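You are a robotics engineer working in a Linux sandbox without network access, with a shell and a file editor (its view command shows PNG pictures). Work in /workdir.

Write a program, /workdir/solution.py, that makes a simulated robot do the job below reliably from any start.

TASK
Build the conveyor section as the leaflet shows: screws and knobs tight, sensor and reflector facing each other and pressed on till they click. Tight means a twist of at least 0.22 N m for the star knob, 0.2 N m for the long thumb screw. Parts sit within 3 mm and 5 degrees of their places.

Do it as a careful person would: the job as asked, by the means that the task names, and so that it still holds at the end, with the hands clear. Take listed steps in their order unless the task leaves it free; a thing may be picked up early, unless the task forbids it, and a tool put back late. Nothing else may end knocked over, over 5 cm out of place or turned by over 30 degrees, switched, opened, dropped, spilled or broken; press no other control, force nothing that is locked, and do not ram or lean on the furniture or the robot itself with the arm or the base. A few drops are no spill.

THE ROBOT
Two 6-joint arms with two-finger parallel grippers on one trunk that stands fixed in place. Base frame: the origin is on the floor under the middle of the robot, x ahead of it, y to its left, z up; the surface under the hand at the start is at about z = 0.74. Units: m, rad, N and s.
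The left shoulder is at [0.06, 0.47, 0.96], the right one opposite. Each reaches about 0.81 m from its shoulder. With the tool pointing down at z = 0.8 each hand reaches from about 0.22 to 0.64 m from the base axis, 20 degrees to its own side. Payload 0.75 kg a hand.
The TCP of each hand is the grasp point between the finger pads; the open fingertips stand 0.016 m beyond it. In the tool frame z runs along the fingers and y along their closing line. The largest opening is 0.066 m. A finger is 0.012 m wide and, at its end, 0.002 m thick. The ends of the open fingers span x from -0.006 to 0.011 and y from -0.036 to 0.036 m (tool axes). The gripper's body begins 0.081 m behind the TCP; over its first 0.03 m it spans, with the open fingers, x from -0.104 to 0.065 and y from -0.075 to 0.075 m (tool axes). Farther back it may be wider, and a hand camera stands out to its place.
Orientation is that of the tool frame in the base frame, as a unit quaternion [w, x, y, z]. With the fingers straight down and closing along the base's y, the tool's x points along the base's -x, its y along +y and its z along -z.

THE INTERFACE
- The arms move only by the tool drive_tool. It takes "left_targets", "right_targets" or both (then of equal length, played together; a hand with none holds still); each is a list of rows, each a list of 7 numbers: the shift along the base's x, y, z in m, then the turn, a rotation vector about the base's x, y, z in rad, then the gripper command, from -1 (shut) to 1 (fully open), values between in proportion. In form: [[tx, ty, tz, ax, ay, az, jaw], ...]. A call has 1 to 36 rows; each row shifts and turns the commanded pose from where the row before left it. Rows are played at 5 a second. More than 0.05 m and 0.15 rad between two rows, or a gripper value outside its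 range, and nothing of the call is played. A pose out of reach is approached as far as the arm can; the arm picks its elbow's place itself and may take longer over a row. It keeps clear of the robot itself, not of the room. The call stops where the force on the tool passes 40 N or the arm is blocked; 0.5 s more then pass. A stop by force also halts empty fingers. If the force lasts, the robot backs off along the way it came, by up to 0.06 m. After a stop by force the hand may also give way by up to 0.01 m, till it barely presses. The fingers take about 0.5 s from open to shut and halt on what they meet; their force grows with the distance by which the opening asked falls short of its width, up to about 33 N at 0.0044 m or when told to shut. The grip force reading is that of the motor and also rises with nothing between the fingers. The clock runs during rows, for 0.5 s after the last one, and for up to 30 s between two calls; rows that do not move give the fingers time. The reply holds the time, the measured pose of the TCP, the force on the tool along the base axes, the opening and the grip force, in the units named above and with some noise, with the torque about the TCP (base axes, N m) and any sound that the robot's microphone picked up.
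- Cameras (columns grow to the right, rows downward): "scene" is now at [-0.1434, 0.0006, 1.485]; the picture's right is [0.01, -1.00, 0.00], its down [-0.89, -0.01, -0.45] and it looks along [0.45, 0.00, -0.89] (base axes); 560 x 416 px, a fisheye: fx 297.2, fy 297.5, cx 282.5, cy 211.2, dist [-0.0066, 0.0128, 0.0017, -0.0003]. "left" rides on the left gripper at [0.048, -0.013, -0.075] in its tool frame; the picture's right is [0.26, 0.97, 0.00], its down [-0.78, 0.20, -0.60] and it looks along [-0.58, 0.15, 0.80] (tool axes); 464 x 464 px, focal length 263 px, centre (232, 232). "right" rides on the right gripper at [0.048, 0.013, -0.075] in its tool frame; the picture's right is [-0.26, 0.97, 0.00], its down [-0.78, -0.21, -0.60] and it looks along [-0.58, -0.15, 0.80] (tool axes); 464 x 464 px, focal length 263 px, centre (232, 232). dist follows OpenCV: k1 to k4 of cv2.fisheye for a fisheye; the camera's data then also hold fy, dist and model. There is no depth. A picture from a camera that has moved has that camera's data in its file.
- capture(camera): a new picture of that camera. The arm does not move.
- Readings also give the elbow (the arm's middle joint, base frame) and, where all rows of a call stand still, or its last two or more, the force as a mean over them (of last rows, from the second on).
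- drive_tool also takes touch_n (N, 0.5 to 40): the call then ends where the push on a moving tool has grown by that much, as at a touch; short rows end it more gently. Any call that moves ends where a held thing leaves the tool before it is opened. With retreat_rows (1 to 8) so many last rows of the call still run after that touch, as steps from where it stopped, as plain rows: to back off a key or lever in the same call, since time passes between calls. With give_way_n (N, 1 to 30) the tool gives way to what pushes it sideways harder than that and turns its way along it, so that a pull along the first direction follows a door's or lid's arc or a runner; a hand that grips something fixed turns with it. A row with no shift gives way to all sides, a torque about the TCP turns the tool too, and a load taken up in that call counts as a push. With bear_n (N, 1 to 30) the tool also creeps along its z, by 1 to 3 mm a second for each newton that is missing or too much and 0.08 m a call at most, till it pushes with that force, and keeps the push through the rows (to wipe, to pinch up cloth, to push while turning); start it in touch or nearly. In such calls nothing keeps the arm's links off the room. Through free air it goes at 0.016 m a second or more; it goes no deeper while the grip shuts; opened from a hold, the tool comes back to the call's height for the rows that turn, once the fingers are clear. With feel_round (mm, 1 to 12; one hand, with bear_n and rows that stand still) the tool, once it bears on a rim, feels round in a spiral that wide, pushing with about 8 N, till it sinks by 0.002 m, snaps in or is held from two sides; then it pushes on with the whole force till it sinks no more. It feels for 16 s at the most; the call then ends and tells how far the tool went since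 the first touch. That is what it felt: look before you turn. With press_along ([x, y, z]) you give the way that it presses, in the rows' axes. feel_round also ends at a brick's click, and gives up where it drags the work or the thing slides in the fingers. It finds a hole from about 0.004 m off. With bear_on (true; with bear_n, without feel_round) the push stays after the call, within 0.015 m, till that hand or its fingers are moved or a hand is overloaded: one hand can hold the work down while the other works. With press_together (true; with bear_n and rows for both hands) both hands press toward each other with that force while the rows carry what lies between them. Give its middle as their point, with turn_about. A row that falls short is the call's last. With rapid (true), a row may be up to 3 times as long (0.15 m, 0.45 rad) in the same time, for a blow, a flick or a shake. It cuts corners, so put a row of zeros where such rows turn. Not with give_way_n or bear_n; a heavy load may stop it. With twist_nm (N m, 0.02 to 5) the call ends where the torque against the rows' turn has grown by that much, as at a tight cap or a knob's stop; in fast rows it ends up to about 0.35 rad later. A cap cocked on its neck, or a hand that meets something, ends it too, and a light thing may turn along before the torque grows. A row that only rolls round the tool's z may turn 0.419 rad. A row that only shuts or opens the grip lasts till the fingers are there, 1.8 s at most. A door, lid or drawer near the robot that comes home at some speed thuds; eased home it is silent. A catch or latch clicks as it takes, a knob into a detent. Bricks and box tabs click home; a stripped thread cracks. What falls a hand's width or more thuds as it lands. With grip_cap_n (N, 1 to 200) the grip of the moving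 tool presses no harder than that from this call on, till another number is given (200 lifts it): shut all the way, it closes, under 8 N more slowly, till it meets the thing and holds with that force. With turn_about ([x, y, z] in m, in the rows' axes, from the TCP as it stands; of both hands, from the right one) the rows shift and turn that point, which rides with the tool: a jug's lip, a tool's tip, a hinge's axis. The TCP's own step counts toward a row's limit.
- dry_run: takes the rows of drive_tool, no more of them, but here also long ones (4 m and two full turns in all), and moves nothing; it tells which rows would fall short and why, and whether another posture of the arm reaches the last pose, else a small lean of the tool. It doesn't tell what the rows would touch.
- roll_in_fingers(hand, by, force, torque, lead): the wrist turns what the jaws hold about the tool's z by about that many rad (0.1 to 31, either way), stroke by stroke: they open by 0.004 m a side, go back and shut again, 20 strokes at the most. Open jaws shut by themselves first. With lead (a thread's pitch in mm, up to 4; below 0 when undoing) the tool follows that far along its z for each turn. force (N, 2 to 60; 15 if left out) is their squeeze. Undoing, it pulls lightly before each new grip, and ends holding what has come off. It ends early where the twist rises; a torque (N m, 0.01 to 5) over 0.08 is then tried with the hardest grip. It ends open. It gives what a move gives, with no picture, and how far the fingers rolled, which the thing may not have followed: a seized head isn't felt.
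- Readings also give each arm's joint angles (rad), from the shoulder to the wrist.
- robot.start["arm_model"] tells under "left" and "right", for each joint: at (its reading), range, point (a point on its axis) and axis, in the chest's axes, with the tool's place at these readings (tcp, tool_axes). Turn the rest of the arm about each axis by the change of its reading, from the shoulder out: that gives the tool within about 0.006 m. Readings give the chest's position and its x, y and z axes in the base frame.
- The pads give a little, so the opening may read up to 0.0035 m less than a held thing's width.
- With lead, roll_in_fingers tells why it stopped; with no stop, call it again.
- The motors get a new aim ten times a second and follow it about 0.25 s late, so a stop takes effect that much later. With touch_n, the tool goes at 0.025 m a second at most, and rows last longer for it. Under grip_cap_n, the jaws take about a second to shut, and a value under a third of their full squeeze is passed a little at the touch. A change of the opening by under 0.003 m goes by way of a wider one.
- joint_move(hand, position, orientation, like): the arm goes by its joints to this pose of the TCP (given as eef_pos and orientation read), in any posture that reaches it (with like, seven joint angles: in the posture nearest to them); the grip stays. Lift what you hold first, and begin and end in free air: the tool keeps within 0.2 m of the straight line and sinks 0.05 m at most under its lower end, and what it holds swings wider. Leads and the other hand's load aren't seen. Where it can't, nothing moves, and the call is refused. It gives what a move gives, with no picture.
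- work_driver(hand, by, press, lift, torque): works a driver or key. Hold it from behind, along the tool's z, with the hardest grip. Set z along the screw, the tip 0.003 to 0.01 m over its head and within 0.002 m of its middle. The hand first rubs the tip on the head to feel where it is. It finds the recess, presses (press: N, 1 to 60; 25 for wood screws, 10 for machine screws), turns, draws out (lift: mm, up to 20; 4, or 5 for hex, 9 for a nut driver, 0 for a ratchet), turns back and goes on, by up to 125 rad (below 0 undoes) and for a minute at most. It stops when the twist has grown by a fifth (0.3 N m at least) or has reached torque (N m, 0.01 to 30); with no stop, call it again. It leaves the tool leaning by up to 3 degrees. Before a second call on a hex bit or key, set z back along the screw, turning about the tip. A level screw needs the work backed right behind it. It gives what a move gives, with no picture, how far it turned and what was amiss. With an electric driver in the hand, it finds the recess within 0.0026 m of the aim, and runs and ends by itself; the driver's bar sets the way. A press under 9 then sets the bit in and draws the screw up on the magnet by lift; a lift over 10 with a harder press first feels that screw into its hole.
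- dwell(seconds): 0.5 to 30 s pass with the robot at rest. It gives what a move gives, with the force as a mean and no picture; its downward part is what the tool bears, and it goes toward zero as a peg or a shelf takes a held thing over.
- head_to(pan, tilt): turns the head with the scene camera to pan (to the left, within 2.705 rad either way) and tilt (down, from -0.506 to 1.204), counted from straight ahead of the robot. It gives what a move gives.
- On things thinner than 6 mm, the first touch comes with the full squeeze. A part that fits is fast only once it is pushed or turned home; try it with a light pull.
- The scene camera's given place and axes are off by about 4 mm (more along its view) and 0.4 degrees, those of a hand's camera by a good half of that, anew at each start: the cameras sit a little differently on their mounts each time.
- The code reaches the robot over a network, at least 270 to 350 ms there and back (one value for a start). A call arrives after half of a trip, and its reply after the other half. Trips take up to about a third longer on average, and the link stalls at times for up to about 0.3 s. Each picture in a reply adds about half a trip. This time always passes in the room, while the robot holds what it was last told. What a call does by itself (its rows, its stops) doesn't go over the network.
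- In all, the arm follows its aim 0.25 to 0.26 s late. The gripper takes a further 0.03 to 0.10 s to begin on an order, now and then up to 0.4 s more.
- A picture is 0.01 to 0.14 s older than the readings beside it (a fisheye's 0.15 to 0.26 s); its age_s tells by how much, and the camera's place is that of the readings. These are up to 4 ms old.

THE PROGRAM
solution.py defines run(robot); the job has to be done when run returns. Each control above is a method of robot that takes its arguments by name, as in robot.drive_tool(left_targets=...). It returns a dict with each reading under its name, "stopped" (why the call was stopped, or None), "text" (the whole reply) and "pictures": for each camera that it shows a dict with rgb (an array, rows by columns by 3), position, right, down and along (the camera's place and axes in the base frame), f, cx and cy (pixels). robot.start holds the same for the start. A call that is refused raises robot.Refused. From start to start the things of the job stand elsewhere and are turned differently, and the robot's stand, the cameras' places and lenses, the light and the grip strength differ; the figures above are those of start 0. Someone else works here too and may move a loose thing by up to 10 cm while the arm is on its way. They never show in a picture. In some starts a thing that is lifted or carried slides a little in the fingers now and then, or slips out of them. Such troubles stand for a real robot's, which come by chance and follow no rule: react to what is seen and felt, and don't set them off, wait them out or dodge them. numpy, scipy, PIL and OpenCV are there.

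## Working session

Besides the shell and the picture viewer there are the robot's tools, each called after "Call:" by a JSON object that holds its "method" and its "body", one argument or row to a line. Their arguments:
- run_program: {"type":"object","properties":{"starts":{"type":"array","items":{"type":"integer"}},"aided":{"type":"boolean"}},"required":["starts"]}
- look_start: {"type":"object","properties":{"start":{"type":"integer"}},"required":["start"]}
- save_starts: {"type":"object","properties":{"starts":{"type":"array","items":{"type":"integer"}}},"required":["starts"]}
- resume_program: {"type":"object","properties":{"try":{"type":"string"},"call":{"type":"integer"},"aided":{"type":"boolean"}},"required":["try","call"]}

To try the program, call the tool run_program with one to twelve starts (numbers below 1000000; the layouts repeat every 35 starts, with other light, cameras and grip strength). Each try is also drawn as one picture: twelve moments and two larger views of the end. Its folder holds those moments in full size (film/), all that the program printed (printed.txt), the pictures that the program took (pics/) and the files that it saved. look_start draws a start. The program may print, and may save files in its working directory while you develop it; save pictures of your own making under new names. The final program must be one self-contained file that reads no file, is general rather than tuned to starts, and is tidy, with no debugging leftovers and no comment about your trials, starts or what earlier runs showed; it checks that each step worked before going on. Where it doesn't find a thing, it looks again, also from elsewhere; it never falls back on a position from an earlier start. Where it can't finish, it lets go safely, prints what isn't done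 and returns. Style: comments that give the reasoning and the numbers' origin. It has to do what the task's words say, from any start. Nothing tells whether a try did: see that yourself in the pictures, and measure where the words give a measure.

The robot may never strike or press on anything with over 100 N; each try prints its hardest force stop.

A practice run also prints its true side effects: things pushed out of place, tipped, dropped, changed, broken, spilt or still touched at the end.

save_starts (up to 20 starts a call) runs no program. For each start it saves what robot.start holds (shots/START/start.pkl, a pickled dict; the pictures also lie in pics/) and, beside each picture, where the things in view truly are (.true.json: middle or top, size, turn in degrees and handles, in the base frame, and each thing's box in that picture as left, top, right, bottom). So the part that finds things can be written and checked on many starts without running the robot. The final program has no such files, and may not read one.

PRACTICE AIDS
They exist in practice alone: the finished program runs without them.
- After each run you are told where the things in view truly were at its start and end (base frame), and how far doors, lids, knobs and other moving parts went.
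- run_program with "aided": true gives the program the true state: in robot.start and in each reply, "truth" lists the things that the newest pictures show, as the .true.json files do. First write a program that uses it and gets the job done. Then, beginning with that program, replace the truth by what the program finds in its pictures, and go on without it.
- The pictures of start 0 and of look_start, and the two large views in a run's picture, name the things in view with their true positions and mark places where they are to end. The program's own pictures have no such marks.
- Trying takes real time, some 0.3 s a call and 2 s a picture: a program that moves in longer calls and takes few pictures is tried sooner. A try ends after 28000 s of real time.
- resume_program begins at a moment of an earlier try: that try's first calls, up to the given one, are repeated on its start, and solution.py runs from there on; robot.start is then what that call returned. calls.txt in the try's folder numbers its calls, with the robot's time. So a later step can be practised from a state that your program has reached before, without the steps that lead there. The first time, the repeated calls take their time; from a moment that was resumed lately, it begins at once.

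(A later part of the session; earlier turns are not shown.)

```bash
cd /workdir; cat src/p3_parts.py src/p4_overview.py
```

```text
# ---------------------------------------------------------------- the parts
# Sizes (mm) were measured by fitting these outlines to close hand-camera pictures.

SLOTS = [-148 + 50 * k for k in range(6)]  # along the frame, whose x points to the end plate
WALL_Y, WALL_TOP, AXLE_Z = 77, 56, 45.3
GUIDE_PIN, STUD, SENSOR_PIN = -123, -23, 77
STUD_TOP, SENSOR_PIN_TOP = 88, 90
PLATE_TOP, HOLE_X, HOLE_Y = 42, 157, 36


def frame_shape():
    s = Shape(5)
    for m in (-1, 1):
        inner, outer, back = m * 65.8, m * 88, m * 80  # a wall's two faces, and the back of its slots
        s.box((-173, inner, 7.5), (173, outer, 41.3))
        s.box((-173, back, 39), (127, outer, WALL_TOP))
        s.path((173, outer, 7.5), (-173, outer, 7.5), (-173, outer, WALL_TOP), (127, outer, WALL_TOP),
               (127, outer, 41.3), (173, outer, 41.3), (173, outer, 7.5))
        s.path((127, inner, 7.5), (-173, inner, 7.5), (-173, inner, WALL_TOP), (-173, outer, WALL_TOP))
        s.path((127, inner, 41.3), (127, inner, WALL_TOP), (127, outer, WALL_TOP))
        ends = [-173] + [x + e * 7.5 for x in SLOTS for e in (-1, 1)] + [127]
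        for a, b in zip(ends[::2], ends[1::2]):
            s.path((a, inner, WALL_TOP), (b, inner, WALL_TOP))
            s.box((a, inner, 39), (b, outer, WALL_TOP))
            s.box((max(a - 2.8, -173), inner, 39), (min(b + 2.8, 127), outer, 52))
        for x in SLOTS:
            s.path((x - 7.5, back, WALL_TOP), (x + 7.5, back, WALL_TOP))
            s.path((x - 4.7, inner, 41.3), (x + 4.7, inner, 41.3))
            for e in (-1, 1):
                s.path((x + e * 7.5, back, WALL_TOP), (x + e * 7.5, inner, WALL_TOP),
                       (x + e * 4.7, inner, 52), (x + e * 4.7, inner, 41.3))
                s.path((x + e * 4.7, inner, 52), (x + e * 4.7, back, 52))
        for x, top, radius in ((GUIDE_PIN, 76.5, 3.75), (STUD, STUD_TOP, 3.6), (SENSOR_PIN, SENSOR_PIN_TOP, 3.75)):
            s.rod((x, m * WALL_Y, WALL_TOP), top - WALL_TOP - 0.8, radius)
            s.ring((x, m * WALL_Y, top - 0.5), radius - 0.3)
        s.ring((HOLE_X, m * HOLE_Y, PLATE_TOP), 4)
    for x in (-155, -23):  # cross members
        s.box((x - 12, -66, 9), (x + 12, 66, 25.5))
        for e in (-12, 12):
            for z in (9, 25.5):
                s.path((x + e, -66, z), (x + e, 66, z))
    s.box((127, -67, 9), (173, 67, PLATE_TOP))
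    s.path((127, -66, PLATE_TOP), (127, 66, PLATE_TOP))
    s.path((173, -88, PLATE_TOP), (173, 88, PLATE_TOP))
    return s


def roller_shape(half=61, radius=14, axle=3.6, end=78):
    s = Shape(3)
    s.rod((-half, 0, 0), 2 * half, radius, axis=0, rims=(0, 1))
    s.rod((-end, 0, 0), end - half, axle, axis=0, rims=(0,))
    s.rod((half, 0, 0), end - half, axle, axis=0, rims=(1,))
    return s


def rail_shape(half=146, width=11, height=22, hole=4.5):
    s = Shape(4)
    s.box((-half, -width, 0), (half, width, height), edges=True)
    for x in (-100, 0, 100):
        s.ring((x, 0, height), hole)
    return s


def stop_shape(front=-22, wall=-14, back=14, base=8, half=55.8, top=44, hole=4.3, pad=-26, low=15, high=39, side=51):
    """The end stop, with its origin under the middle between its holes and its bumper toward -x."""
    s = Shape(3)
    profile = [(front, 0), (front, top), (wall, top), (wall, base), (back, base), (back, 0)]
    s.box((front, -half, 0), (wall, half, top))
    s.box((front, -half, 0), (back, half, base))
    s.box((pad, -side, low), (front + 1, side, high))
    for m in (-1, 1):
        s.path(*[(x, m * half, z) for x, z in profile + profile[:1]])
        s.ring((0, m * HOLE_Y, base), hole)
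    for x, z in profile:
        s.path((x, -half, z), (x, half, z))
    s.path((pad, -side, high), (pad, -side, low), (pad, side, low), (pad, side, high))
    return s


def screw_shape(thread=16, neck=57, length=71, core=3.8, shank=6.9, head=12.6):
    """The thumb screw, standing on its tip."""
    s = Shape(2)
    s.rod((0, 0, 0), thread, core, rims=(0,))
    s.rod((0, 0, thread), neck - thread, shank, rims=(0,))
    s.rod((0, 0, neck), length - neck, head, rims=(0, 1))
    return s


def knob_shape(hub=8.7, under=15.4, rim=22.8, top=25, mean=16.96, lobe=2.36, face=0.88, recess=0.32):
    """The star knob, with one of its five lobes toward x. Its top face and recess are smaller stars."""
    s = Shape(3)
    s.rod((0, 0, 0), under, hub, rims=(0,))
    turn = np.linspace(0, 2 * math.pi, 51)
    star = (mean + lobe * np.cos(5 * turn))[:, None] * np.c_[np.cos(turn), np.sin(turn)]
    for outline, z in ((star, under), (star, rim), (star * face, top), (star[::2] * recess, top)):
        s.path(*[(x, y, z) for x, y in outline])
    for size, low, high in ((1, under, rim), (face, rim, top)):
        s.rod((0, 0, low), high - low, size * (mean - lobe) - 0.3, outline=False)
        for tip in star[:50:10]:
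            s.rod((*size * (tip - 6 * unit(tip)), low), high - low, size * 5.8, outline=False)
    return s


def eye_shape(socket=10, under=14, half=9.7, wide=11.5, top=39.4, tip=8.8, tail=-6.1, wing=7.4):
    """The light sensor or its reflector, facing x like the white arrow on its top."""
    s = Shape(2)
    s.rod((0, 0, 0), under, socket, rims=(0,))
    s.box((-half, -wide, under), (half, wide, top), edges=True)
    s.path((tip, 0, top), (tail, wing, top), (tail, -wing, top), (tip, 0, top))
    return s


def block_shape():
    s = Shape(4)
    s.box((-60, -25, 0), (60, 25, 20), edges=True)
    for x in (-35, 35):
        s.ring((x, 0, 20), 4.3)
    return s


def leaflet_shape():
    """An A3 board, with its origin in the middle of its lower edge."""
    s = Shape(10)
    s.box((0, -210, 0), (6, 210, 297))
    s.path((0, -210, 0), (0, 210, 0), (0, 210, 297), (0, -210, 297), (0, -210, 0))
    return s


FRAME = frame_shape()
PAD = np.array([3, 0, 10]) * MM  # the middle of the finger pads in the tool frame


class Kind:
    """A kind of thing: how it looks, lies and is gripped.

    rest: its pose when it lies on the table at x = y = yaw = 0.
    turns: how many like poses it has in a full turn on the table.
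    grips: (point between the pads in mm, yaw of the tool in degrees, width in mm, cost), in the part's axes.
    leans: the tool's allowed leans about its closing line, in degrees from the part's -z."""

    def __init__(self, name, shape, rest, turns, grips=(), leans=range(-42, 43, 6)):
        self.name, self.shape, self.rest, self.turns = name, shape, rest, turns
        self.grasps = []
        for point, yaw, width, cost in grips:
            for lean in leans:
                R = rot(EZ * yaw * DEG) @ DOWN @ rot(EY * lean * DEG)
                self.grasps.append(Grasp(pose(R, np.array(point) * MM - R @ PAD), width * MM, cost, lean))

    def freedom(self, span):
        """The prior for fitting it as it lies. A screw may rest on its tip or its shoulder, a roller in its cradle."""
        rise, tilt = {SCREW: (1.5, 2), ROLLER: (5, 0.3)}.get(self, (0.7, 0.3))
        return spread((span / MM, span / MM, rise), (tilt, tilt, 20))

    def lying(self, x, y, yaw):
        """Its pose on the table with its middle over x, y."""
        T = flat(0, 0, yaw) @ self.rest
        return shifted(T, np.r_[[x, y] - carry(T, self.shape.middle)[:2], 0])

    def alike(self, T):
        """Poses that come to the same as T, since the part is round or alike at both ends."""
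        if self is ROLLER:
            return [S for end in spins(T, EZ, (0, 180)) for S in spins(end, EX, range(-42, 43, 6))]
        return spins(T, EZ, range(0, 360, {SCREW: 12, KNOB: 30, RAIL: 180}.get(self, 360)))


Grasp = namedtuple("Grasp", "tool width cost lean")  # tool: the tool's pose in the part's frame

ROLLER = Kind("roller", roller_shape(), at(z=14), 2, [((0, 0, 0), yaw, 28, 0) for yaw in (0, 180)])
RAIL = Kind("guide rail", rail_shape(), at(), 2,
            [((x, 0, 13), yaw, 22, abs(x) / 25) for yaw in (0, 180) for x in (-30, -15, 0, 15, 30)])
STOP = Kind("end stop", stop_shape(), at(), 1, [((-20, 0, 33), yaw, 12, 0) for yaw in (90, 270)])
# The screw lies on its head's rim and its tip. It is gripped by the head with the camera on the tip's side.
SCREW = Kind("thumb screw", screw_shape(), at(z=3.5, R=rot(EY * 82 * DEG)), 1, [((0, 0, 64), 0, 25, 0)],
             range(-106, -39, 6))
# The knob is gripped with its axis on the tool's, so that the wrist alone can turn it.
KNOB = Kind("star knob", knob_shape(), at(), 5, [((-3, 0, 19.5), 0, 35, 0)])
EYE_GRIPS = [((0, 0, 30), yaw, 24, 0) for yaw in (0, 180)] + [((0, 0, 34), yaw, 21, 0.3) for yaw in (90, 270)]
SENSOR = Kind("light sensor", eye_shape(), at(), 1, EYE_GRIPS)
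REFLECTOR = Kind("reflector", SENSOR.shape, at(), 1, EYE_GRIPS)
BASE = Kind("frame", FRAME, at(), 1)
BLOCK = Kind("wooden block", block_shape(), at(), 2)
LEAFLET = Kind("leaflet", leaflet_shape(), at(z=5, R=rot(EY * 30 * DEG)), 1)

# How many there are of each kind, the large ones first, and how much of its silhouette must have its colour.
STOCK = {RAIL: (2, 0.88), STOP: (1, 0.75), BLOCK: (1, 0.55), ROLLER: (6, 0.75),
         SENSOR: (1, 0.4), REFLECTOR: (1, 0.4), SCREW: (2, 0.65), KNOB: (2, 0.7)}


class Thing:
    """Something on the bench. seat is its pose in the frame's axes, while it rests on the frame."""

    def __init__(self, kind, T):
        self.kind, self.shape, self.name, self.T, self.seat = kind, kind.shape, kind.name, T, None

    @property
    def centre(self):
        return carry(self.T, self.shape.middle)

# ---------------------------------------------------------------- finding things in a wide view

CELL = 0.003
GRID = np.stack(np.meshgrid(np.arange(0.18, 0.95, CELL), np.arange(-0.81, 0.81, CELL), indexing="ij"), -1)


def blur(a, sigma):
    return cv2.GaussianBlur(a.astype(np.float32), (0, 0), sigma)


def grown(mask, cells):
    return cv2.dilate(mask.astype(np.uint8), cv2.getStructuringElement(cv2.MORPH_ELLIPSE, (2 * cells + 1,) * 2)) > 0


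def ramp(value, low, high):
    return ((value - low) / (high - low)).clip(0, 1)


def level(points, height):
    """Points of the plan, at a height over the table."""
    return np.concatenate([points, np.full((*points.shape[:-1], 1), TABLE + height)], -1)


@lru_cache(maxsize=None)
def footprint(kind, yaw):
    """The cells under a lying part, in a window round its middle."""
    half = round(kind.shape.size / 2 / CELL) + 8
    if yaw:
        turn = cv2.getRotationMatrix2D((half, half), yaw / DEG, 1)
        return cv2.warpAffine(footprint(kind, 0).astype(np.float32), turn, (2 * half + 1,) * 2) > 0.5
    window = np.stack(np.meshgrid(*[np.arange(-half, half + 1) * CELL] * 2, indexing="ij"), -1)
    back = inv(kind.lying(0, 0, 0))
    return kind.shape.hides(carry(back, level(window, 0).reshape(-1, 3)), carry(back, 99 * EZ), 0).reshape(2 * half + 1, -1)


def overlap(image, mask):
    """The mean of an image under a mask, for every place of the mask."""
    return cv2.filter2D(image.astype(np.float32), -1, mask / mask.sum(), borderType=cv2.BORDER_CONSTANT)


class Overview:
    """What stands out from the bench in a picture. The bench's colour changes smoothly with light and
    sheen, so it is followed outward from its bluest-green patches for as long as no edge is met."""

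    def __init__(self, view):
        self.view = view
        r, g, b = np.moveaxis(np.log(view.rgb.astype(np.float32) + 10), -1, 0)
        colour = blur(np.stack([(r + g + b) / 3, r - g, g - b], -1), 0.6)
        soft = blur(colour, 0.9)
        slope = np.hypot(cv2.Sobel(soft, -1, 1, 0), cv2.Sobel(soft, -1, 0, 1)).max(2) / 8
        central = grown(self.marks(level(GRID[(np.abs(GRID - (0.55, 0)) < (0.22, 0.6)).all(2)], 0)), 2) & (view.blind == 0)
        teal = central & (colour[..., 1] < np.percentile(colour[central][:, 1], 15) + 0.15) & (slope < 0.03)
        teal &= np.abs(colour[..., 2] - np.median(colour[teal][:, 2])) < 0.12
        bare = teal = ~grown(~teal, 1)
        for _ in range(12):
            small = cv2.resize(np.dstack([colour * bare[..., None], bare]), None, fx=0.5, fy=0.5,
                               interpolation=cv2.INTER_AREA)
            small = blur(small, 1.8) + 0.02 * blur(small, 6) + 1e-4 * small.mean((0, 1))
            bright, red, yellow = np.moveaxis(colour - cv2.resize(small[..., :3] / small[..., 3:], r.shape[::-1]), -1, 0)
            # Grey parts differ from the bench by 0.25 to 0.4 in log red over green; shadows darken it by up to 0.5.
            odd = np.max([red / 0.22, bright / 0.4, -bright / 0.75, np.abs(yellow) / 0.25], 0).clip(0, 1)
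            smooth = (odd < 0.4) & (slope < 0.04) & (view.blind == 0)
            patches = cv2.connectedComponents(smooth.astype(np.uint8), connectivity=4)[1]
            bare = np.isin(patches, patches[teal]) & smooth
        self.bare = self.plan(bare | (odd < 0.4) & grown(bare, 2) & (bright > -0.2), 0) > 0.5
        self.odd = odd
        plain = odd * ramp(np.abs(yellow), 0.4, 0.25)
        warm = ramp(yellow, 0.1, 0.25)  # strong light washes the colours out, so these are lenient
        self.signs = {BASE: odd, LEAFLET: odd, ROLLER: plain, RAIL: plain * ramp(bright, -0.2, 0.4),
                      STOP: odd * (0.4 + 0.3 * warm + 0.3 * ramp(yellow, 0.4, 0.7)), BLOCK: warm * ramp(red, 0.3, 0.45),
                      SENSOR: ramp(yellow, -0.08, -0.3), REFLECTOR: warm * ramp(red, 0.35, 0.7),
                      KNOB: plain * ramp(bright, 0.7, 0.2), SCREW: np.maximum(plain, ramp(bright, -0.3, -0.7))}
        self.open = view.blind == 0  # pixels that are not yet accounted for

    def marks(self, points):
        pixels = self.view.pixels(points)
        mask = np.zeros(self.view.blind.shape, bool)
        mask[tuple(np.round(pixels[self.view.sees(pixels)]).astype(int).T[::-1])] = True
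        return mask

    def plan(self, image, height):
        """An image of the picture's size, laid out on GRID at a height over the table."""
        pixels = self.view.pixels(level(GRID, height)).astype(np.float32)
        return cv2.remap(image.astype(np.float32), pixels, None, cv2.INTER_LINEAR)

    def silhouette(self, shape, T):
        mask = np.zeros(self.view.blind.shape, np.uint8)
        for corners in shape.solids:
            pixels = self.view.pixels(carry(T, corners)).clip(-2000, 2500)
            cv2.fillConvexPoly(mask, cv2.convexHull(np.round(pixels).astype(np.int32)), 1)
        return mask > 0

    def account_for(self, solids, margin=2):
        for shape, T in solids:
            self.open = self.open & ~grown(self.silhouette(shape, T), margin)

    @cached_property
    def bench(self):
        hull = cv2.convexHull(np.argwhere(self.bare)[:, ::-1].astype(np.int32))
        return ~grown(cv2.fillConvexPoly(np.zeros(self.bare.shape, np.uint8), hull, 1) == 0, 2)

    def guesses(self, kind, keep, allowed):
        """The likeliest poses of a lying part: its colour fills its footprint, and the bench shows round it."""
        height = carry(kind.lying(0, 0, 0), kind.shape.middle)[2] - TABLE + 0.006 * (kind is ROLLER)
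        inside, around = (self.plan(a * self.open, height) for a in (self.signs[kind], self.odd))
        best, yaws = np.zeros(inside.shape), np.zeros(inside.shape)
        for yaw in np.arange(0, math.pi, max(0.015 / kind.shape.size, 4 * DEG)) if kind.shape.size > 0.07 else [0]:
            body = footprint(kind, yaw)
            score = overlap(inside, body) * (1 - 0.7 * overlap(around, grown(body, 4 if kind is ROLLER else 6) & ~grown(body, 1)))
            yaws[score > best] = yaw
            best = np.maximum(best, score)
        best *= allowed
        while keep and best.max() > 0.12:
            k = np.unravel_index(np.argmax(best), best.shape)
            yield raised(kind.lying(*GRID[k], yaws[k]), 0.006 * (kind is ROLLER))
            best[np.linalg.norm((GRID - GRID[k]) @ rot(EZ * yaws[k])[:2, :2] / (0.02 + kind.shape.size / 6, 0.025), axis=2) < 1] = 0
            keep -= 1

    def find_large(self, kind, x, turns):
        """The frame or the leaflet, by its edges alone, anywhere near the middle of the bench."""
        starts = search(self.view, kind.shape, kind.lying(x, 0.03, 0), 0.24, np.array(turns) * DEG, 8)
        fits = [fit(self.view, kind.shape, T, kind.freedom(0.02), reaches=(4, 2.5, 1.5, 1.5)) for T in starts]
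        best = max(fits, key=lambda f: f.score * self.tint(kind, f.T), default=Fit(None))
        if kind is BASE and best.count:  # end for end it looks much the same, so that is always tried too
            turned = search(self.view, FRAME, best.T, 0.008, [math.pi], 3)
            fits = [best] + [fit(self.view, FRAME, T, kind.freedom(0.02), reaches=(4, 2.5, 1.5, 1.5)) for T in turned]
            best = max(fits, key=lambda f: f.score)
        return best

    def find(self, kind, keep, allowed, span=0.012):
        """Edge fits of a lying part round the likeliest places."""
        step = min(0.008 / kind.shape.size, 12 * DEG)
        if kind.shape.size < 0.07:
            turns = np.arange(0, 2 * math.pi / kind.turns, step)
        else:
            turns = [k * step + half for k in range(-3, 4) for half in (0, math.pi)[:3 - kind.turns]]
        for guess in self.guesses(kind, keep, allowed):
            yield max((fit(self.view, kind.shape, T, kind.freedom(span), reaches=(4, 2.5, 1.5, 1.5))
                       for T in search(self.view, kind.shape, guess, span, turns, 4)),
                      key=lambda f: f.score, default=Fit(guess))

    def tint(self, kind, T):
        """How much of a part's silhouette has its colour and is not yet accounted for."""
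        mask = self.silhouette(kind.shape, T) & (self.view.blind == 0)
        return float((self.signs[kind] * self.open)[mask].mean()) if mask.any() else 0.0

    def in_view(self, kind, T):
        """The share of a part that is inside the picture and not behind the fingers."""
        return self.view.sees(self.view.pixels(carry(T, kind.shape.skin))).mean()

    def spill(self, kind, T):
        """How much of the ring round a part's silhouette is neither bench nor accounted for."""
        mask = self.silhouette(kind.shape, T)
        ring = grown(mask, 6) & ~grown(mask, 2) & self.open
        return float(self.odd[ring].sum() / max(ring.sum(), 1))
```

```bash
cd /workdir; cat src/p5_robot.py
```

```text
# ---------------------------------------------------------------- the arms

OPEN = 0.066
PLANAR = [0, 1, 5]  # the parts of a nudge that keep a thing flat on the table
UNEXPLAINED = np.linalg.inv(spread(0.4, (0.25, 0.25, 0.1)))  # what is left of a frame sighting after calibration


class Trouble(Exception):
    """A step has failed; its caller tries again or reports it."""


def finger_lines(width):
    """The straight edges of both fingers in the tool frame, fitted to hand-camera pictures at six openings."""
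    s = Shape(3)
    for m in (-1, 1):
        y = width / MM / 2 + 0.12
        s.path((8.3, m * y, 15.9), (-1.9, m * y, 15.9), (-25.3, m * (y + 6.4), -50))
        s.path((8.3, m * (y + 1), 15.9), (15.25, m * (y + 17.5), -20))
    return s


def finger_solids(width):
    """Corner points (tool frame) of each finger's wedge and of the block that carries it."""
    wedge = [(8.3, 0, 15.9), (-1.9, 0, 15.9), (8.3, 1, 15.9), (-30, 7.7, -63), (21, 31, -50), (21, 5, -50), (-30, 40, -63)]
    block = [(x, y, z) for y in (6, 48) for x, z in ((20, -41), (28, -47), (33, -54), (33, -60), (20, -66), (-12, -70))]
    return [(np.array(corners) * MM + (0, width / 2, 0)) * (1, m, 1) for m in (-1, 1) for corners in (wedge, block)]


class Arm:
    """One arm. Its joints read a few degrees off, sag and stick; this class takes and gives true poses."""

    def __init__(self, rig, side):
        self.rig, self.side = rig, side
        self.offset = np.zeros(6)  # true joint angles less their readings
        m = SIGN[side]
        self.told_shoulder = np.array([0.06, 0.47 * m, 0.96])
        self.shoulder = self.told_shoulder.copy()  # where it must be for the true joint angles to fit
        self.told_mount = at(47.7, -12.67 * m, -75.25, rot(EZ * (90 - 14.866 * m) * DEG) @ rot(EX * -36.664 * DEG))
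        self.mount = self.told_mount  # the camera's true pose in the tool frame
        self.mount_score = 0.4
        self.aim = None  # the joint angles that the commanded pose stands for
        self.jaw = 1.0
        self.thing = None  # the part that it holds
        self.held = self.gripped = None  # that part's pose in the tool frame: as last seen, and as first gripped
        self.grip_width = 0.0
        self.keenness = 0.6  # the score that a true fit reaches with this camera in this light
        self.trim = np.zeros((6, 2))  # per joint: corrections to the modelled sag and friction
        self.trim_spread = np.tile(np.diag([4e-3, 2e-3]) ** 2, (6, 1, 1))

    # -- what is read

    def reading(self, name):
        return np.array(self.rig.last[f"{self.side}_{name}"], float)

    def told_joints(self):
        """Joint readings, sharpened with the TCP reading, which has one more decimal."""
        m = -SIGN[self.side]
        q = self.reading("joint angles")[[0, 1, 3, 4, 5, 6]] * (m, 1, 1, m, 1, m)
        T, J = forward(self.told_shoulder, q)
        w, x, y, z = self.reading("orientation")
        told = pose(Rotation.from_quat([x, y, z, w]).as_matrix(), self.reading("eef_pos"))
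        scale = np.repeat([1 / 5e-5, 1 / 6e-4], 3)
        A = np.vstack([J * scale[:, None], np.eye(6) / 4e-4])
        return q + np.linalg.lstsq(A, np.r_[gap(told, T) * scale, np.zeros(6)], rcond=None)[0]

    def joints(self):
        return self.told_joints() + self.offset

    def tool(self):
        return forward(self.shoulder, self.joints())[0]

    def stretch(self, T):
        """Distance from shoulder to wrist; the straight arm has 0.606 m."""
        return norm(T[:3, 3] - HAND * T[:3, 2] - self.shoulder)

    def azimuth(self, point):
        return math.atan2(point[1] - self.shoulder[1], point[0] - self.shoulder[0])

    def width(self):
        return float(self.reading("gripper_width"))

    def look(self):
        view = View(self.rig.robot.capture(camera=self.side)["pictures"][self.side])
        view.told_joints = inverse(self.told_shoulder, view.T @ inv(self.told_mount))
        view.side, view.width = self.side, self.width()
        self.place_view(view)
        for solid in finger_solids(view.width):
            corners = view.pixels(carry(view.tool, solid)).clip(-2000, 2500)
            cv2.fillConvexPoly(view.blind, cv2.convexHull(corners.astype(np.int32)), 1)
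        view.blind = cv2.dilate(view.blind, np.ones((7, 7), np.uint8))
        return view

    def place_view(self, view):
        view.tool = forward(self.shoulder, view.told_joints + self.offset)[0]
        view.T = view.tool @ self.mount

    def find_mount(self, view):
        """Finds how the camera sits on the hand from where the fingers appear in its picture."""
        lines, blind = finger_lines(view.width), view.blind
        view.blind, view.T = np.zeros_like(blind), self.told_mount
        grid = np.arange(-3, 3.1, 0.75) * MM
        slides = np.array([(x, y, z) for x in grid for y in grid for z in grid[::2] * 1.3])
        best = slides[np.argmax(view.agreement(lines.points + slides[:, None], lines.tangents))]
        eye = self.told_mount[:3, 3]
        lines.points = lines.points - eye  # so that the fit turns about the camera
        found = fit(view, lines, pose(p=eye + best), spread(1.7, 0.2), pose(p=eye), (5, 3, 2, 1.5, 1.0, 1.0))
        if found.score > self.mount_score:
            self.mount, self.mount_score = inv(found.T @ pose(p=-eye)) @ self.told_mount, found.score
        view.blind = blind
        self.place_view(view)

    # -- moving

    def lag(self, q, way):
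        """How far the aim must lie beyond q for the joints to get there going this way (-1 to 1 each).
        Sag and friction are from slow to-and-fro moves at three reaches."""
        T = forward(self.shoulder, q)[0]
        out = norm((T[:3, 3] - 0.12 * T[:3, 2] - self.shoulder)[:2])
        sag = np.array([0, -0.041 * out, -0.0085, 0, 0, 0])
        friction = np.array([0.002 + 0.007 * out, 0.029 * out, 0.0085, 0.0015, 0.001, 0.0035])
        return sag + self.trim[:, 0] + way * (friction + self.trim[:, 1])

    def learn_lag(self, before, way):
        """A Kalman step on the trims from where the joints came to rest in free air."""
        q = self.told_joints()
        way = np.where(np.abs(q - before) > 0.002, np.where(np.abs(way) == 1, way, np.sign(q - before)), way)
        surprise = self.aim - q - self.lag(q + self.offset, way)
        self.trim_spread += np.diag([0.7e-3, 0.2e-3]) ** 2
        for j in np.flatnonzero(np.abs(way) == 1):
            h = np.array([1, way[j]])
            gain = self.trim_spread[j] @ h / (h @ self.trim_spread[j] @ h + 0.003 ** 2)
            self.trim[j] += gain * np.clip(surprise[j], -0.02, 0.02)
            self.trim_spread[j] -= np.outer(gain, h @ self.trim_spread[j])

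    def reset_aim(self, q=None):
        """In free air: makes the commanded pose known again, by a joint move to about where the arm is."""
        q = self.joints() if q is None else q
        self.aim = q - self.offset + self.lag(q, 0)
        T = forward(self.told_shoulder, self.aim)[0]
        x, y, z, w = Rotation.from_matrix(T[:3, :3]).as_quat()
        m = -SIGN[self.side]
        like = np.insert(self.aim * (m, 1, 1, m, 1, m), 2, 0)
        self.rig.call("joint_move", hand=self.side, position=T[:3, 3].tolist(), orientation=[w, x, y, z],
                      like=like.tolist())

    def rows(self, path):
        """Rows that lead through these true joint angles, with sag and friction allowed for."""
        rows, last, way = [], self.joints(), np.zeros(6)
        for q in path:
            # A joint that need not move is aimed at the middle of its friction, where it stays put.
            moving = np.abs(q - last) > 0.0012
            way = np.where(moving, np.sign(q - last), way)
            last = np.where(moving, q, last)
            aim = q - self.offset + self.lag(q, way)
            step = gap(forward(self.told_shoulder, aim)[0], forward(self.told_shoulder, self.aim)[0])
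            count = math.ceil(max(norm(step[:3]) / 0.049, norm(step[3:]) / 0.147, 1))
            rows += [[*(step / count).tolist(), self.jaw]] * count
            self.aim = aim
        return rows, way

    def play(self, rows, **options):
        """Plays rows and tells why they were stopped, if they were."""
        for k in range(0, len(rows), 36):
            stopped = self.rig.call("drive_tool", **{self.side + "_targets": rows[k:k + 36]}, **options)["stopped"]
            if stopped:
                self.aim = self.told_joints()
                return stopped
        return None

    def follow(self, path, free=True, **options):
        before = self.told_joints()
        rows, way = self.rows(path)
        stopped = self.play(rows, **options)
        if free and not stopped:
            self.learn_lag(before, way)
        return stopped

    def line(self, start, goal, speed):
        """Joint angles along a straight line of the tool, easing in and out."""
        d = gap(goal, start)
        count = math.ceil(max(norm(d[:3]) / (speed * 0.2), norm(d[3:]) / 0.1, 1))
        return [inverse(self.shoulder, nudged(start, d * s)) for s in ease(count)]

    def move(self, goal, speed=0.12, **options):
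        return self.follow(self.line(self.tool(), goal, speed), **options)

    def settle(self, goal, within=0.8 * MM, tries=4):
        """Corrects a short way until the TCP reads close to the goal."""
        for _ in range(tries):
            error = gap(goal, self.tool())
            if norm(error[:3]) < within and norm(error[3:]) < 0.5 * DEG:
                break
            self.move(goal)

    def route(self, goal, height):
        """Joint angles that lead up to a height, across by the joints (so within their ranges), and down."""
        start = self.tool()
        over = [raised(T, max(height - T[2, 3], 0)) for T in (start, goal)]
        a, b = (inverse(self.shoulder, T) for T in over)
        count = math.ceil(max(norm(over[1][:3, 3] - over[0][:3, 3]) / 0.04, np.abs(b - a).max() / 0.125, 1))
        across = []
        for s in ease(count):
            q = a + (b - a) * s
            T = forward(self.shoulder, q)[0]
            short = over[0][2, 3] * (1 - s) + over[1][2, 3] * s - T[2, 3]
            across.append(inverse(self.shoulder, raised(T, short)) if short > 0 else q)
        up, down = (self.line(A, B, 0.15) if abs(A[2, 3] - B[2, 3]) > 0.003 else [] for A, B in ((start, over[0]), (over[1], goal)))
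        return up, across, down

    def set_jaws(self, width):
        """The opening that the fingers take during the next rows."""
        self.jaw = float(np.clip(2 * width / OPEN - 1, -1, 1))

    def grip(self, width):
        self.set_jaws(width)
        self.play([[0] * 6 + [self.jaw]])
        return self.width()

    def holds(self):
        return self.thing is not None and self.width() > self.grip_width - 0.005

    def roll(self, to, step=0.42, **options):
        """Turns the last joint alone to this angle."""
        turn = to - self.offset[5] - self.aim[5]
        count = max(1, math.ceil(abs(turn) / step))
        axis = forward(self.told_shoulder, self.aim)[0][:3, 2]
        self.aim = self.aim + np.eye(6)[5] * turn
        return self.play([[0, 0, 0, *(axis * turn / count).tolist(), self.jaw]] * count, rapid=step > 0.147, **options)

    def twist(self):
        return float(self.reading("ft_torque") @ self.tool()[:3, 2])


def ease(count):
    """Shares of a move at the end of each row: full rows in the middle, shorter ones at both ends."""
    steps = np.ones(count) if count < 3 else np.r_[0.5, np.ones(count - 1), 0.4, 0.1]
    return np.cumsum(steps) / steps.sum()


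class Rig:
    """Both arms, and a least-squares estimate of their errors from all sightings of the frame.
    Each arm has nine unknowns (six joint offsets and its shoulder's place); the frame has three
    for each spell in which it stood still."""

    def __init__(self, robot):
        self.robot, self.last = robot, robot.start
        self.arms = {side: Arm(self, side) for side in SIGN}
        self.spells, self.sightings = [], []
        self.doubt = None
        self.heard = ""  # all sounds since this was last cleared

    def call(self, name, **arguments):
        try:
            self.last = getattr(self.robot, name)(**arguments)
        except self.robot.Refused as refusal:
            raise Trouble(f"a move was refused ({refusal})") from None
        self.heard += f" {self.last.get('heard') or ''}"
        return self.last

    @property
    def frame(self):
        return self.spells[-1]["pose"]

    def frame_moved(self, shift, turn, to=None):
        """Begins a new spell: the frame is now within these deviations of the given pose, or of its last."""
        self.spells.append(dict(pose=self.frame if to is None else to, expected=to,
                                weight=np.diag(np.array([shift, shift, turn]) ** -2)))
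        self.solve()

    def effects(self, arm, told_joints, spell):
        """The camera's pose, and how the unknowns nudge the frame as seen by it against its estimate."""
        tool, J = forward(arm.shoulder, told_joints + arm.offset)
        lever = np.eye(6)
        lever[:3, 3:] = np.cross(np.eye(3), self.spells[spell]["pose"][:3, 3] - tool[:3, 3]).T
        H, k = np.zeros((6, 18 + 3 * len(self.spells))), 9 * (arm.side == "right")
        H[:, k:k + 9] = np.c_[lever @ J, np.eye(6, 3)]
        H[PLANAR, 18 + 3 * spell + np.arange(3)] = -1
        return tool @ arm.mount, H

    def frame_prior(self, view):
        H = self.effects(self.arms[view.side], view.told_joints, len(self.spells) - 1)[1]
        return np.linalg.inv(H @ self.doubt @ H.T + UNEXPLAINED)

    def absorb(self, view, found):
        weight = found.sureness @ np.linalg.inv(np.eye(6) + UNEXPLAINED @ found.sureness)
        self.sightings.append((self.arms[view.side], view.told_joints, len(self.spells) - 1,
                               inv(view.T) @ found.T, weight))
        self.solve()
        self.arms[view.side].place_view(view)

    def solve(self):
        unknowns = np.eye(18 + 3 * len(self.spells))
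        for _ in range(4):
            terms = []  # (residual, its derivative by the unknowns, weight)
            for k, arm in zip((0, 9), self.arms.values()):
                # Seen in practice: the wrist joints read off by degrees, the others by under one,
                # and in front of the shoulder the TCP still lies within a few millimetres of its reading.
                terms.append((arm.offset, unknowns[k:k + 6], np.diag((np.array([1, 0.6, 0.7, 3, 3, 3]) * DEG) ** -2)))
                ahead = pose(DOWN, (0.45, arm.told_shoulder[1], 0.8))
                T, J = forward(arm.shoulder, inverse(arm.told_shoulder, ahead) + arm.offset)
                terms.append((gap(T, ahead)[:3], np.c_[J[:3], np.eye(3)] @ unknowns[k:k + 9], np.eye(3) / 0.005 ** 2))
            for k, spell in enumerate(self.spells):
                H, expected = unknowns[18 + 3 * k:21 + 3 * k], spell["expected"]
                if expected is None:
                    H, expected = H - unknowns[15 + 3 * k:18 + 3 * k], self.spells[k - 1]["pose"]
                terms.append((gap(spell["pose"], expected)[PLANAR], H, spell["weight"]))
            for arm, told_joints, k, seen, weight in self.sightings:
                camera, H = self.effects(arm, told_joints, k)
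                terms.append((gap(camera @ seen, self.spells[k]["pose"]), H, weight))
            self.doubt = np.linalg.inv(sum(H.T @ W @ H for _, H, W in terms))
            step = -self.doubt @ sum(H.T @ W @ r for r, H, W in terms)
            for k, arm in zip((0, 9), self.arms.values()):
                arm.offset, arm.shoulder = arm.offset + step[k:k + 6], arm.shoulder + step[k + 6:k + 9]
            for spell, (x, y, turn) in zip(self.spells, step[18:].reshape(-1, 3)):
                spell["pose"] = nudged(spell["pose"], np.array([x, y, 0, 0, 0, turn]))
            if np.abs(step).max() < 2e-4:
                break
```

```bash
cd /workdir; cat src/p6_bench.py
```

```text
# ---------------------------------------------------------------- moving about and looking

SPARE = 0.012  # how much wider than a part the fingers come down


@lru_cache(maxsize=None)
def hand_points(width_mm):
    """Points on the fingers, and a coarser grid on the gripper's body and camera, in the tool frame."""
    fingers = []
    for m in (-1, 1):
        for z in np.arange(16, -64, -5.0):
            back = 16 - z
            for x, y in ((8.3 + 0.25 * back, 0), (8.3 + 0.2 * back, 1 + 0.46 * back),
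                         (-2 - 0.36 * back, 0.1 * back), (-2 - 0.3 * back, 1 + 0.46 * back)):
                fingers.append((x, m * (width_mm / 2 + y), z))
        fingers += [(x, m * (width_mm / 2 + y), z) for y in (8, 20, 33, 46) for x, z in ((22, -43), (33, -56))]
    xs, ys = np.linspace(-104, 65, 13), np.linspace(-75, 75, 11)
    body = [(x, y, z) for x in xs for y in ys for z in (-81, -110, -140)
            if z == -81 or x in xs[[0, -1]] or y in ys[[0, -1]]]
    body += [(x, y, -68) for x in (38, 52) for y in (-30, -15, 0, 15, 30)]
    return np.array(fingers) * MM, np.array(body) * MM


def clearance(points, solids, least=0.02):
    """The least distance of the points from the table and the solids (shape, pose), up to a limit."""
    least = min(points[:, 2].min() - TABLE, least)
    for shape, T in solids:
        local = carry(inv(T), points)
        near = ((local > shape.bounds[0] - least) & (local < shape.bounds[1] + least)).all(1)
        if near.any():
            least = min(least, shape.distance(local[near]).min())
    return least


def hand_clearance(T, width, solids):
    """How far the hand at T stays from the solids; its body has to keep 6 mm more than its fingers."""
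    fingers, body = hand_points(round(width / MM))
    return min(clearance(carry(T, fingers), solids), clearance(carry(T, body), solids, 0.026) - 0.006)


def viewpoint(arm, point, distance, yaw=0.0, lean=0.0, tip=0.0):
    """A tool pose that shows the point above the fingers in the picture. The tool leans away
    from the shoulder at least by lean, and further if it cannot reach otherwise."""
    for lean in np.arange(lean, 60 * DEG, 3 * DEG):
        R = rot(EZ * arm.azimuth(point)) @ rot(EY * -lean) @ rot(EX * tip) @ rot(EZ * yaw) @ DOWN
        sight = unit([-0.27, 0.1 * SIGN[arm.side], 1])
        T = pose(R, point - R @ (sight * distance + arm.mount[:3, 3]))
        if arm.stretch(T) < 0.585:
            break
    return T


class Bench:
    """What is known of the things on the table, and the looking that keeps it true."""

    def __init__(self, rig):
        self.rig, self.arms, self.things = rig, list(rig.arms.values()), []
        self.busy = None  # the arm that is out over the table
        self.head_fix = np.eye(4)  # takes what the head's camera sees to where the hands find it

    def solids(self, without=None):
        for thing in self.things:
            if thing.seat is not None:
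                thing.T = self.rig.frame @ thing.seat
        frame = [(FRAME, self.rig.frame)] if self.rig.spells else []
        return frame + [(t.shape, t.T) for t in self.things if t is not without]

    def nearest_arm(self, point):
        return min(self.arms, key=lambda arm: norm(arm.shoulder - point) - 0.03 * (arm is self.busy))

    def go(self, arm, goal):
        """Takes the hand to a pose by the lowest way that clears everything, with what it holds."""
        solids = self.solids(arm.thing)
        points = np.vstack(hand_points(round(max(arm.width(), (arm.jaw + 1) / 2 * OPEN) / MM)))
        if arm.thing:
            points = np.vstack([points, carry(arm.held, arm.thing.shape.skin)])
        for height in np.arange(min(arm.tool()[2, 3], goal[2, 3]), 1.1, 0.012):
            up, across, down = arm.route(goal, height)
            first = up[-1] if up else arm.joints()
            # The rows cut corners and the arm trails them, so the middle of a long way needs more room than its ends.
            steps = [(a + b) / 2 for a, b in zip([first] + across, across)] + across
            poses = [forward(arm.shoulder, q)[0] for q in steps]
            room = [min(0.018, 0.002 + 0.3 * min(norm(T[:3, 3] - E[:3, 3]) for E in (arm.tool(), goal))) for T in poses]
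            if all(clearance(carry(T, points), solids) > need for T, need in zip(poses, room)):
                break
        else:
            raise Trouble(f"the {arm.side} arm found no clear way")
        stopped = arm.follow(up + across + down)
        if stopped:
            raise Trouble(f"the {arm.side} arm was stopped on its way ({stopped})")

    def park(self, arm):
        self.go(arm, pose(rot(EZ * 0.5 * SIGN[arm.side]) @ DOWN, (0.3, 0.6 * SIGN[arm.side], 1.0)))

    def use(self, arm):
        """Only one arm is out over the table at a time."""
        if self.busy not in (None, arm):
            self.park(self.busy)
        self.busy = arm

    def look(self, arm, without=None):
        view = arm.look()
        view.screens = self.solids(without)
        return view

    def look_at(self, kind, T, distance, arm=None, yaw=0.0):
        """A hand picture of a place. Long parts get to lie across the picture, where the fingers hide none of them."""
        centre = carry(T, kind.shape.middle)
        arm = arm or self.nearest_arm(centre)
        if kind in (RAIL, ROLLER):
            yaw += np.clip(wrap(2 * (heading(T) - arm.azimuth(centre)) + math.pi) / 2, -1.1, 1.1)
        self.use(arm)
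        arm.set_jaws(OPEN)
        self.go(arm, viewpoint(arm, centre, distance, yaw))
        return self.look(arm)

    def overview(self, pan=0.0, tilt=0.85):
        """The whole bench from the head, with the arms out of the way."""
        self.use(None)
        self.rig.call("head_to", pan=pan, tilt=tilt)
        self.rig.call("dwell", seconds=0.5)
        view = View(self.rig.robot.capture(camera="scene")["pictures"]["scene"])
        view.T = self.head_fix @ view.T
        return Overview(view)

    # -- the frame

    def find_frame(self):
        """Finds the leaflet, which is in the way of the hands, and the frame."""
        for pan, tilt in ((0, 0.85), (0.25, 1.0), (-0.25, 0.7)):
            sight = self.overview(pan, tilt)
            leaflet = sight.find_large(LEAFLET, 0.77, range(-40, 41, 2))
            if leaflet.score > 0.5:  # true fits score over 0.6
                self.things = [t for t in self.things if t.kind is not LEAFLET] + [Thing(LEAFLET, leaflet.T)]
                sight.view.blind |= sight.silhouette(LEAFLET.shape, leaflet.T)
            frame = sight.find_large(BASE, 0.48, range(0, 360, 3))
            self.rig.note("scene frame", sight.view, frame, Thing(BASE, frame.T))
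            if frame.score > 0.38:  # true fits score over 0.45, false ones about 0.3
                self.rig.frame_moved(0.01, 0.02, flat(*frame.T[:2, 3], heading(frame.T)))
                return
        raise Trouble("the frame was not found")

    def sight_frame(self, view, least=None):
        """Finds the frame in a hand picture and feeds it to the filter. Gives its pose as seen, or None."""
        rig = self.rig
        prior = rig.frame_prior(view)
        deviation = np.sqrt(np.diag(np.linalg.inv(prior)))
        if deviation[3:5].max() > 0.7 * DEG:
            starts = search_aim(view, FRAME, rig.frame)
        elif deviation[:2].max() > 2.5 * MM:
            starts = search(view, FRAME, rig.frame, 2.5 * deviation[:2].max(), np.linspace(-2.5, 2.5, 9) * deviation[5])
        else:
            starts = [rig.frame]
        fits = [fit(view, FRAME, T, prior, rig.frame, (8, 6, 4, 3, 2, 1.5, 1.5)) for T in starts]
        found = max(fits, key=lambda f: f.score, default=Fit(None))
        rig.note("frame", view, found, None)
        view.frame_score = found.score
        if found.score < (least or 0.65 * rig.arms[view.side].keenness) or found.count < 80:
            return None
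        seen = inv(view.T) @ found.T
        rig.absorb(view, found)
        return view.T @ seen

    def calibrate(self, arm):
        """Looks at the frame from several sides, which shows how far each joint reads off."""
        self.use(arm)
        scores = []
        for yaw, lean, tip, distance in ((0, 15, 0, 0.32), (-55, 25, 15, 0.27), (55, 5, -15, 0.27), (0, 0, 0, 0.22),
                                         (30, 25, 0, 0.3), (-30, 10, 0, 0.3), (0, 30, 0, 0.35)):
            self.go(arm, viewpoint(arm, carry(self.rig.frame, (0, 0, 0.04)), distance, yaw * DEG, lean * DEG, tip * DEG))
            view = self.look(arm)
            arm.find_mount(view)
            if self.sight_frame(view, 0.44) is not None:  # true fits score 0.48 to 0.85
                scores.append(view.frame_score)
            if len(scores) == 4:
                arm.keenness = np.mean(scores)
                return
        raise Trouble(f"the {arm.side} hand camera could not make out the frame")

    def check_frame(self):
        """Looks at the frame from above; if it is not where it was, from the head and then again."""
        for _ in range(2):
            if self.sight_frame(self.look_at(BASE, self.rig.frame, 0.26, self.busy)) is not None:
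                return
            self.find_frame()
        raise Trouble("the frame could not be made out")

    # -- the loose parts

    def missing(self, kind):
        return STOCK[kind][0] - sum(t.kind is kind for t in self.things)

    def take_stock(self, view):
        """Notes each missing part that a hand picture shows whole."""
        sight = Overview(view)
        sight.account_for(view.screens)
        near = np.linalg.norm(level(GRID, 0) - view.T[:3, 3], axis=2) < 0.48
        for kind, (_, tint) in STOCK.items():
            for found in sight.find(kind, self.missing(kind) + 2, near) if self.missing(kind) else ():
                if found.score < 0.55 * self.rig.arms[view.side].keenness or sight.tint(kind, found.T) < tint:
                    continue
                # A small outline also fits on a corner of something larger, but then no bench shows round it.
                alone = sight.spill(kind, found.T) < (0.55 if kind.shape.size > 0.1 else 0.3)
                if alone and sight.in_view(kind, found.T) > 0.97 and self.missing(kind):
                    self.things.append(Thing(kind, found.T))
                    self.rig.note("found " + kind.name, view, found, self.things[-1])
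                if alone:
                    sight.account_for([(kind.shape, found.T)])
                    view.screens = view.screens + [(kind.shape, found.T)]

    def seek(self, kinds):
        """Looks closely wherever the head sees something that might be a missing part, and then everywhere else."""
        sight = self.overview()
        reach = np.min([np.linalg.norm(GRID - arm.shoulder[:2], axis=2) for arm in self.arms], 0) < 0.76
        for kind in kinds:
            sight.account_for(self.solids())
            for guess in sight.guesses(kind, 2 * STOCK[kind][0] + 3, sight.bench & reach):
                sight.account_for(self.solids())
                if self.missing(kind) and sight.tint(kind, guess) > 0.15:
                    say("guess", kind.name, guess[:2, 3], "%.2f" % sight.tint(kind, guess))
                    self.take_stock(self.look_at(kind, guess, 0.24 + 0.4 * kind.shape.size))
        for y, x in product((-0.5, -0.3, -0.1, 0.1, 0.3, 0.5), (0.33, 0.48, 0.63)):
            if any(self.missing(kind) for kind in kinds if kind is not BLOCK):
                say("sweep", x, y, [k.name for k in kinds if self.missing(k)])
                self.take_stock(self.look_at(KNOB, flat(x, y), 0.33))

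    def locate(self, view, thing, span, turns):
        """Fits a lying part near where it is thought to be; tells whether it is there."""
        fits = [fit(view, thing.shape, T, thing.kind.freedom(span)) for T in search(view, thing.shape, thing.T, span, turns, 6)]
        found = max(fits, key=lambda f: f.score, default=Fit(None))
        self.rig.note(thing.name, view, found, thing)
        if found.score < 0.5 * self.rig.arms[view.side].keenness:
            return False
        thing.T = found.T
        if thing.seat is not None:
            thing.seat = inv(self.rig.frame) @ found.T
        return True

    def inspect(self, thing, arm=None):
        """Looks at a part from above, to learn just how it lies. If it is gone, looks round the place for it."""
        view = self.look_at(thing.kind, thing.T, 0.17 + 0.3 * thing.shape.size, arm)
        turns = np.arange(0, 360 / thing.kind.turns, 8) if thing.shape.size < 0.1 else np.arange(-6, 7, 2)
        if not self.locate(view, thing, 0.012, turns * DEG):
            self.lose(thing)

    def lose(self, thing):
        self.things.remove(thing)
        self.take_stock(self.look_at(KNOB, flat(*thing.centre[:2]), 0.36))
        raise Trouble(f"the {thing.name} is no longer where it was")

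    def free_places(self, kind, kept_clear):
        """Poses in which a part would lie on bare bench, each with a cost that is higher if it is cramped."""
        free = self.overview().bare & ~kept_clear
        places = []
        for yaw in np.arange(0, 180, 15 if kind is RAIL else 45) * DEG:
            fits, roomy = (overlap(free, grown(footprint(kind, yaw), cells))[::5, ::5] > 0.997 for cells in (5, 8))
            for point, wide in zip(GRID[::5, ::5][fits], roomy[fits]):
                places += [(0.1 * (not wide), kind.lying(*point, yaw + half)) for half in (0, math.pi)[:1 + (kind.turns == 1)]]
        return places
```

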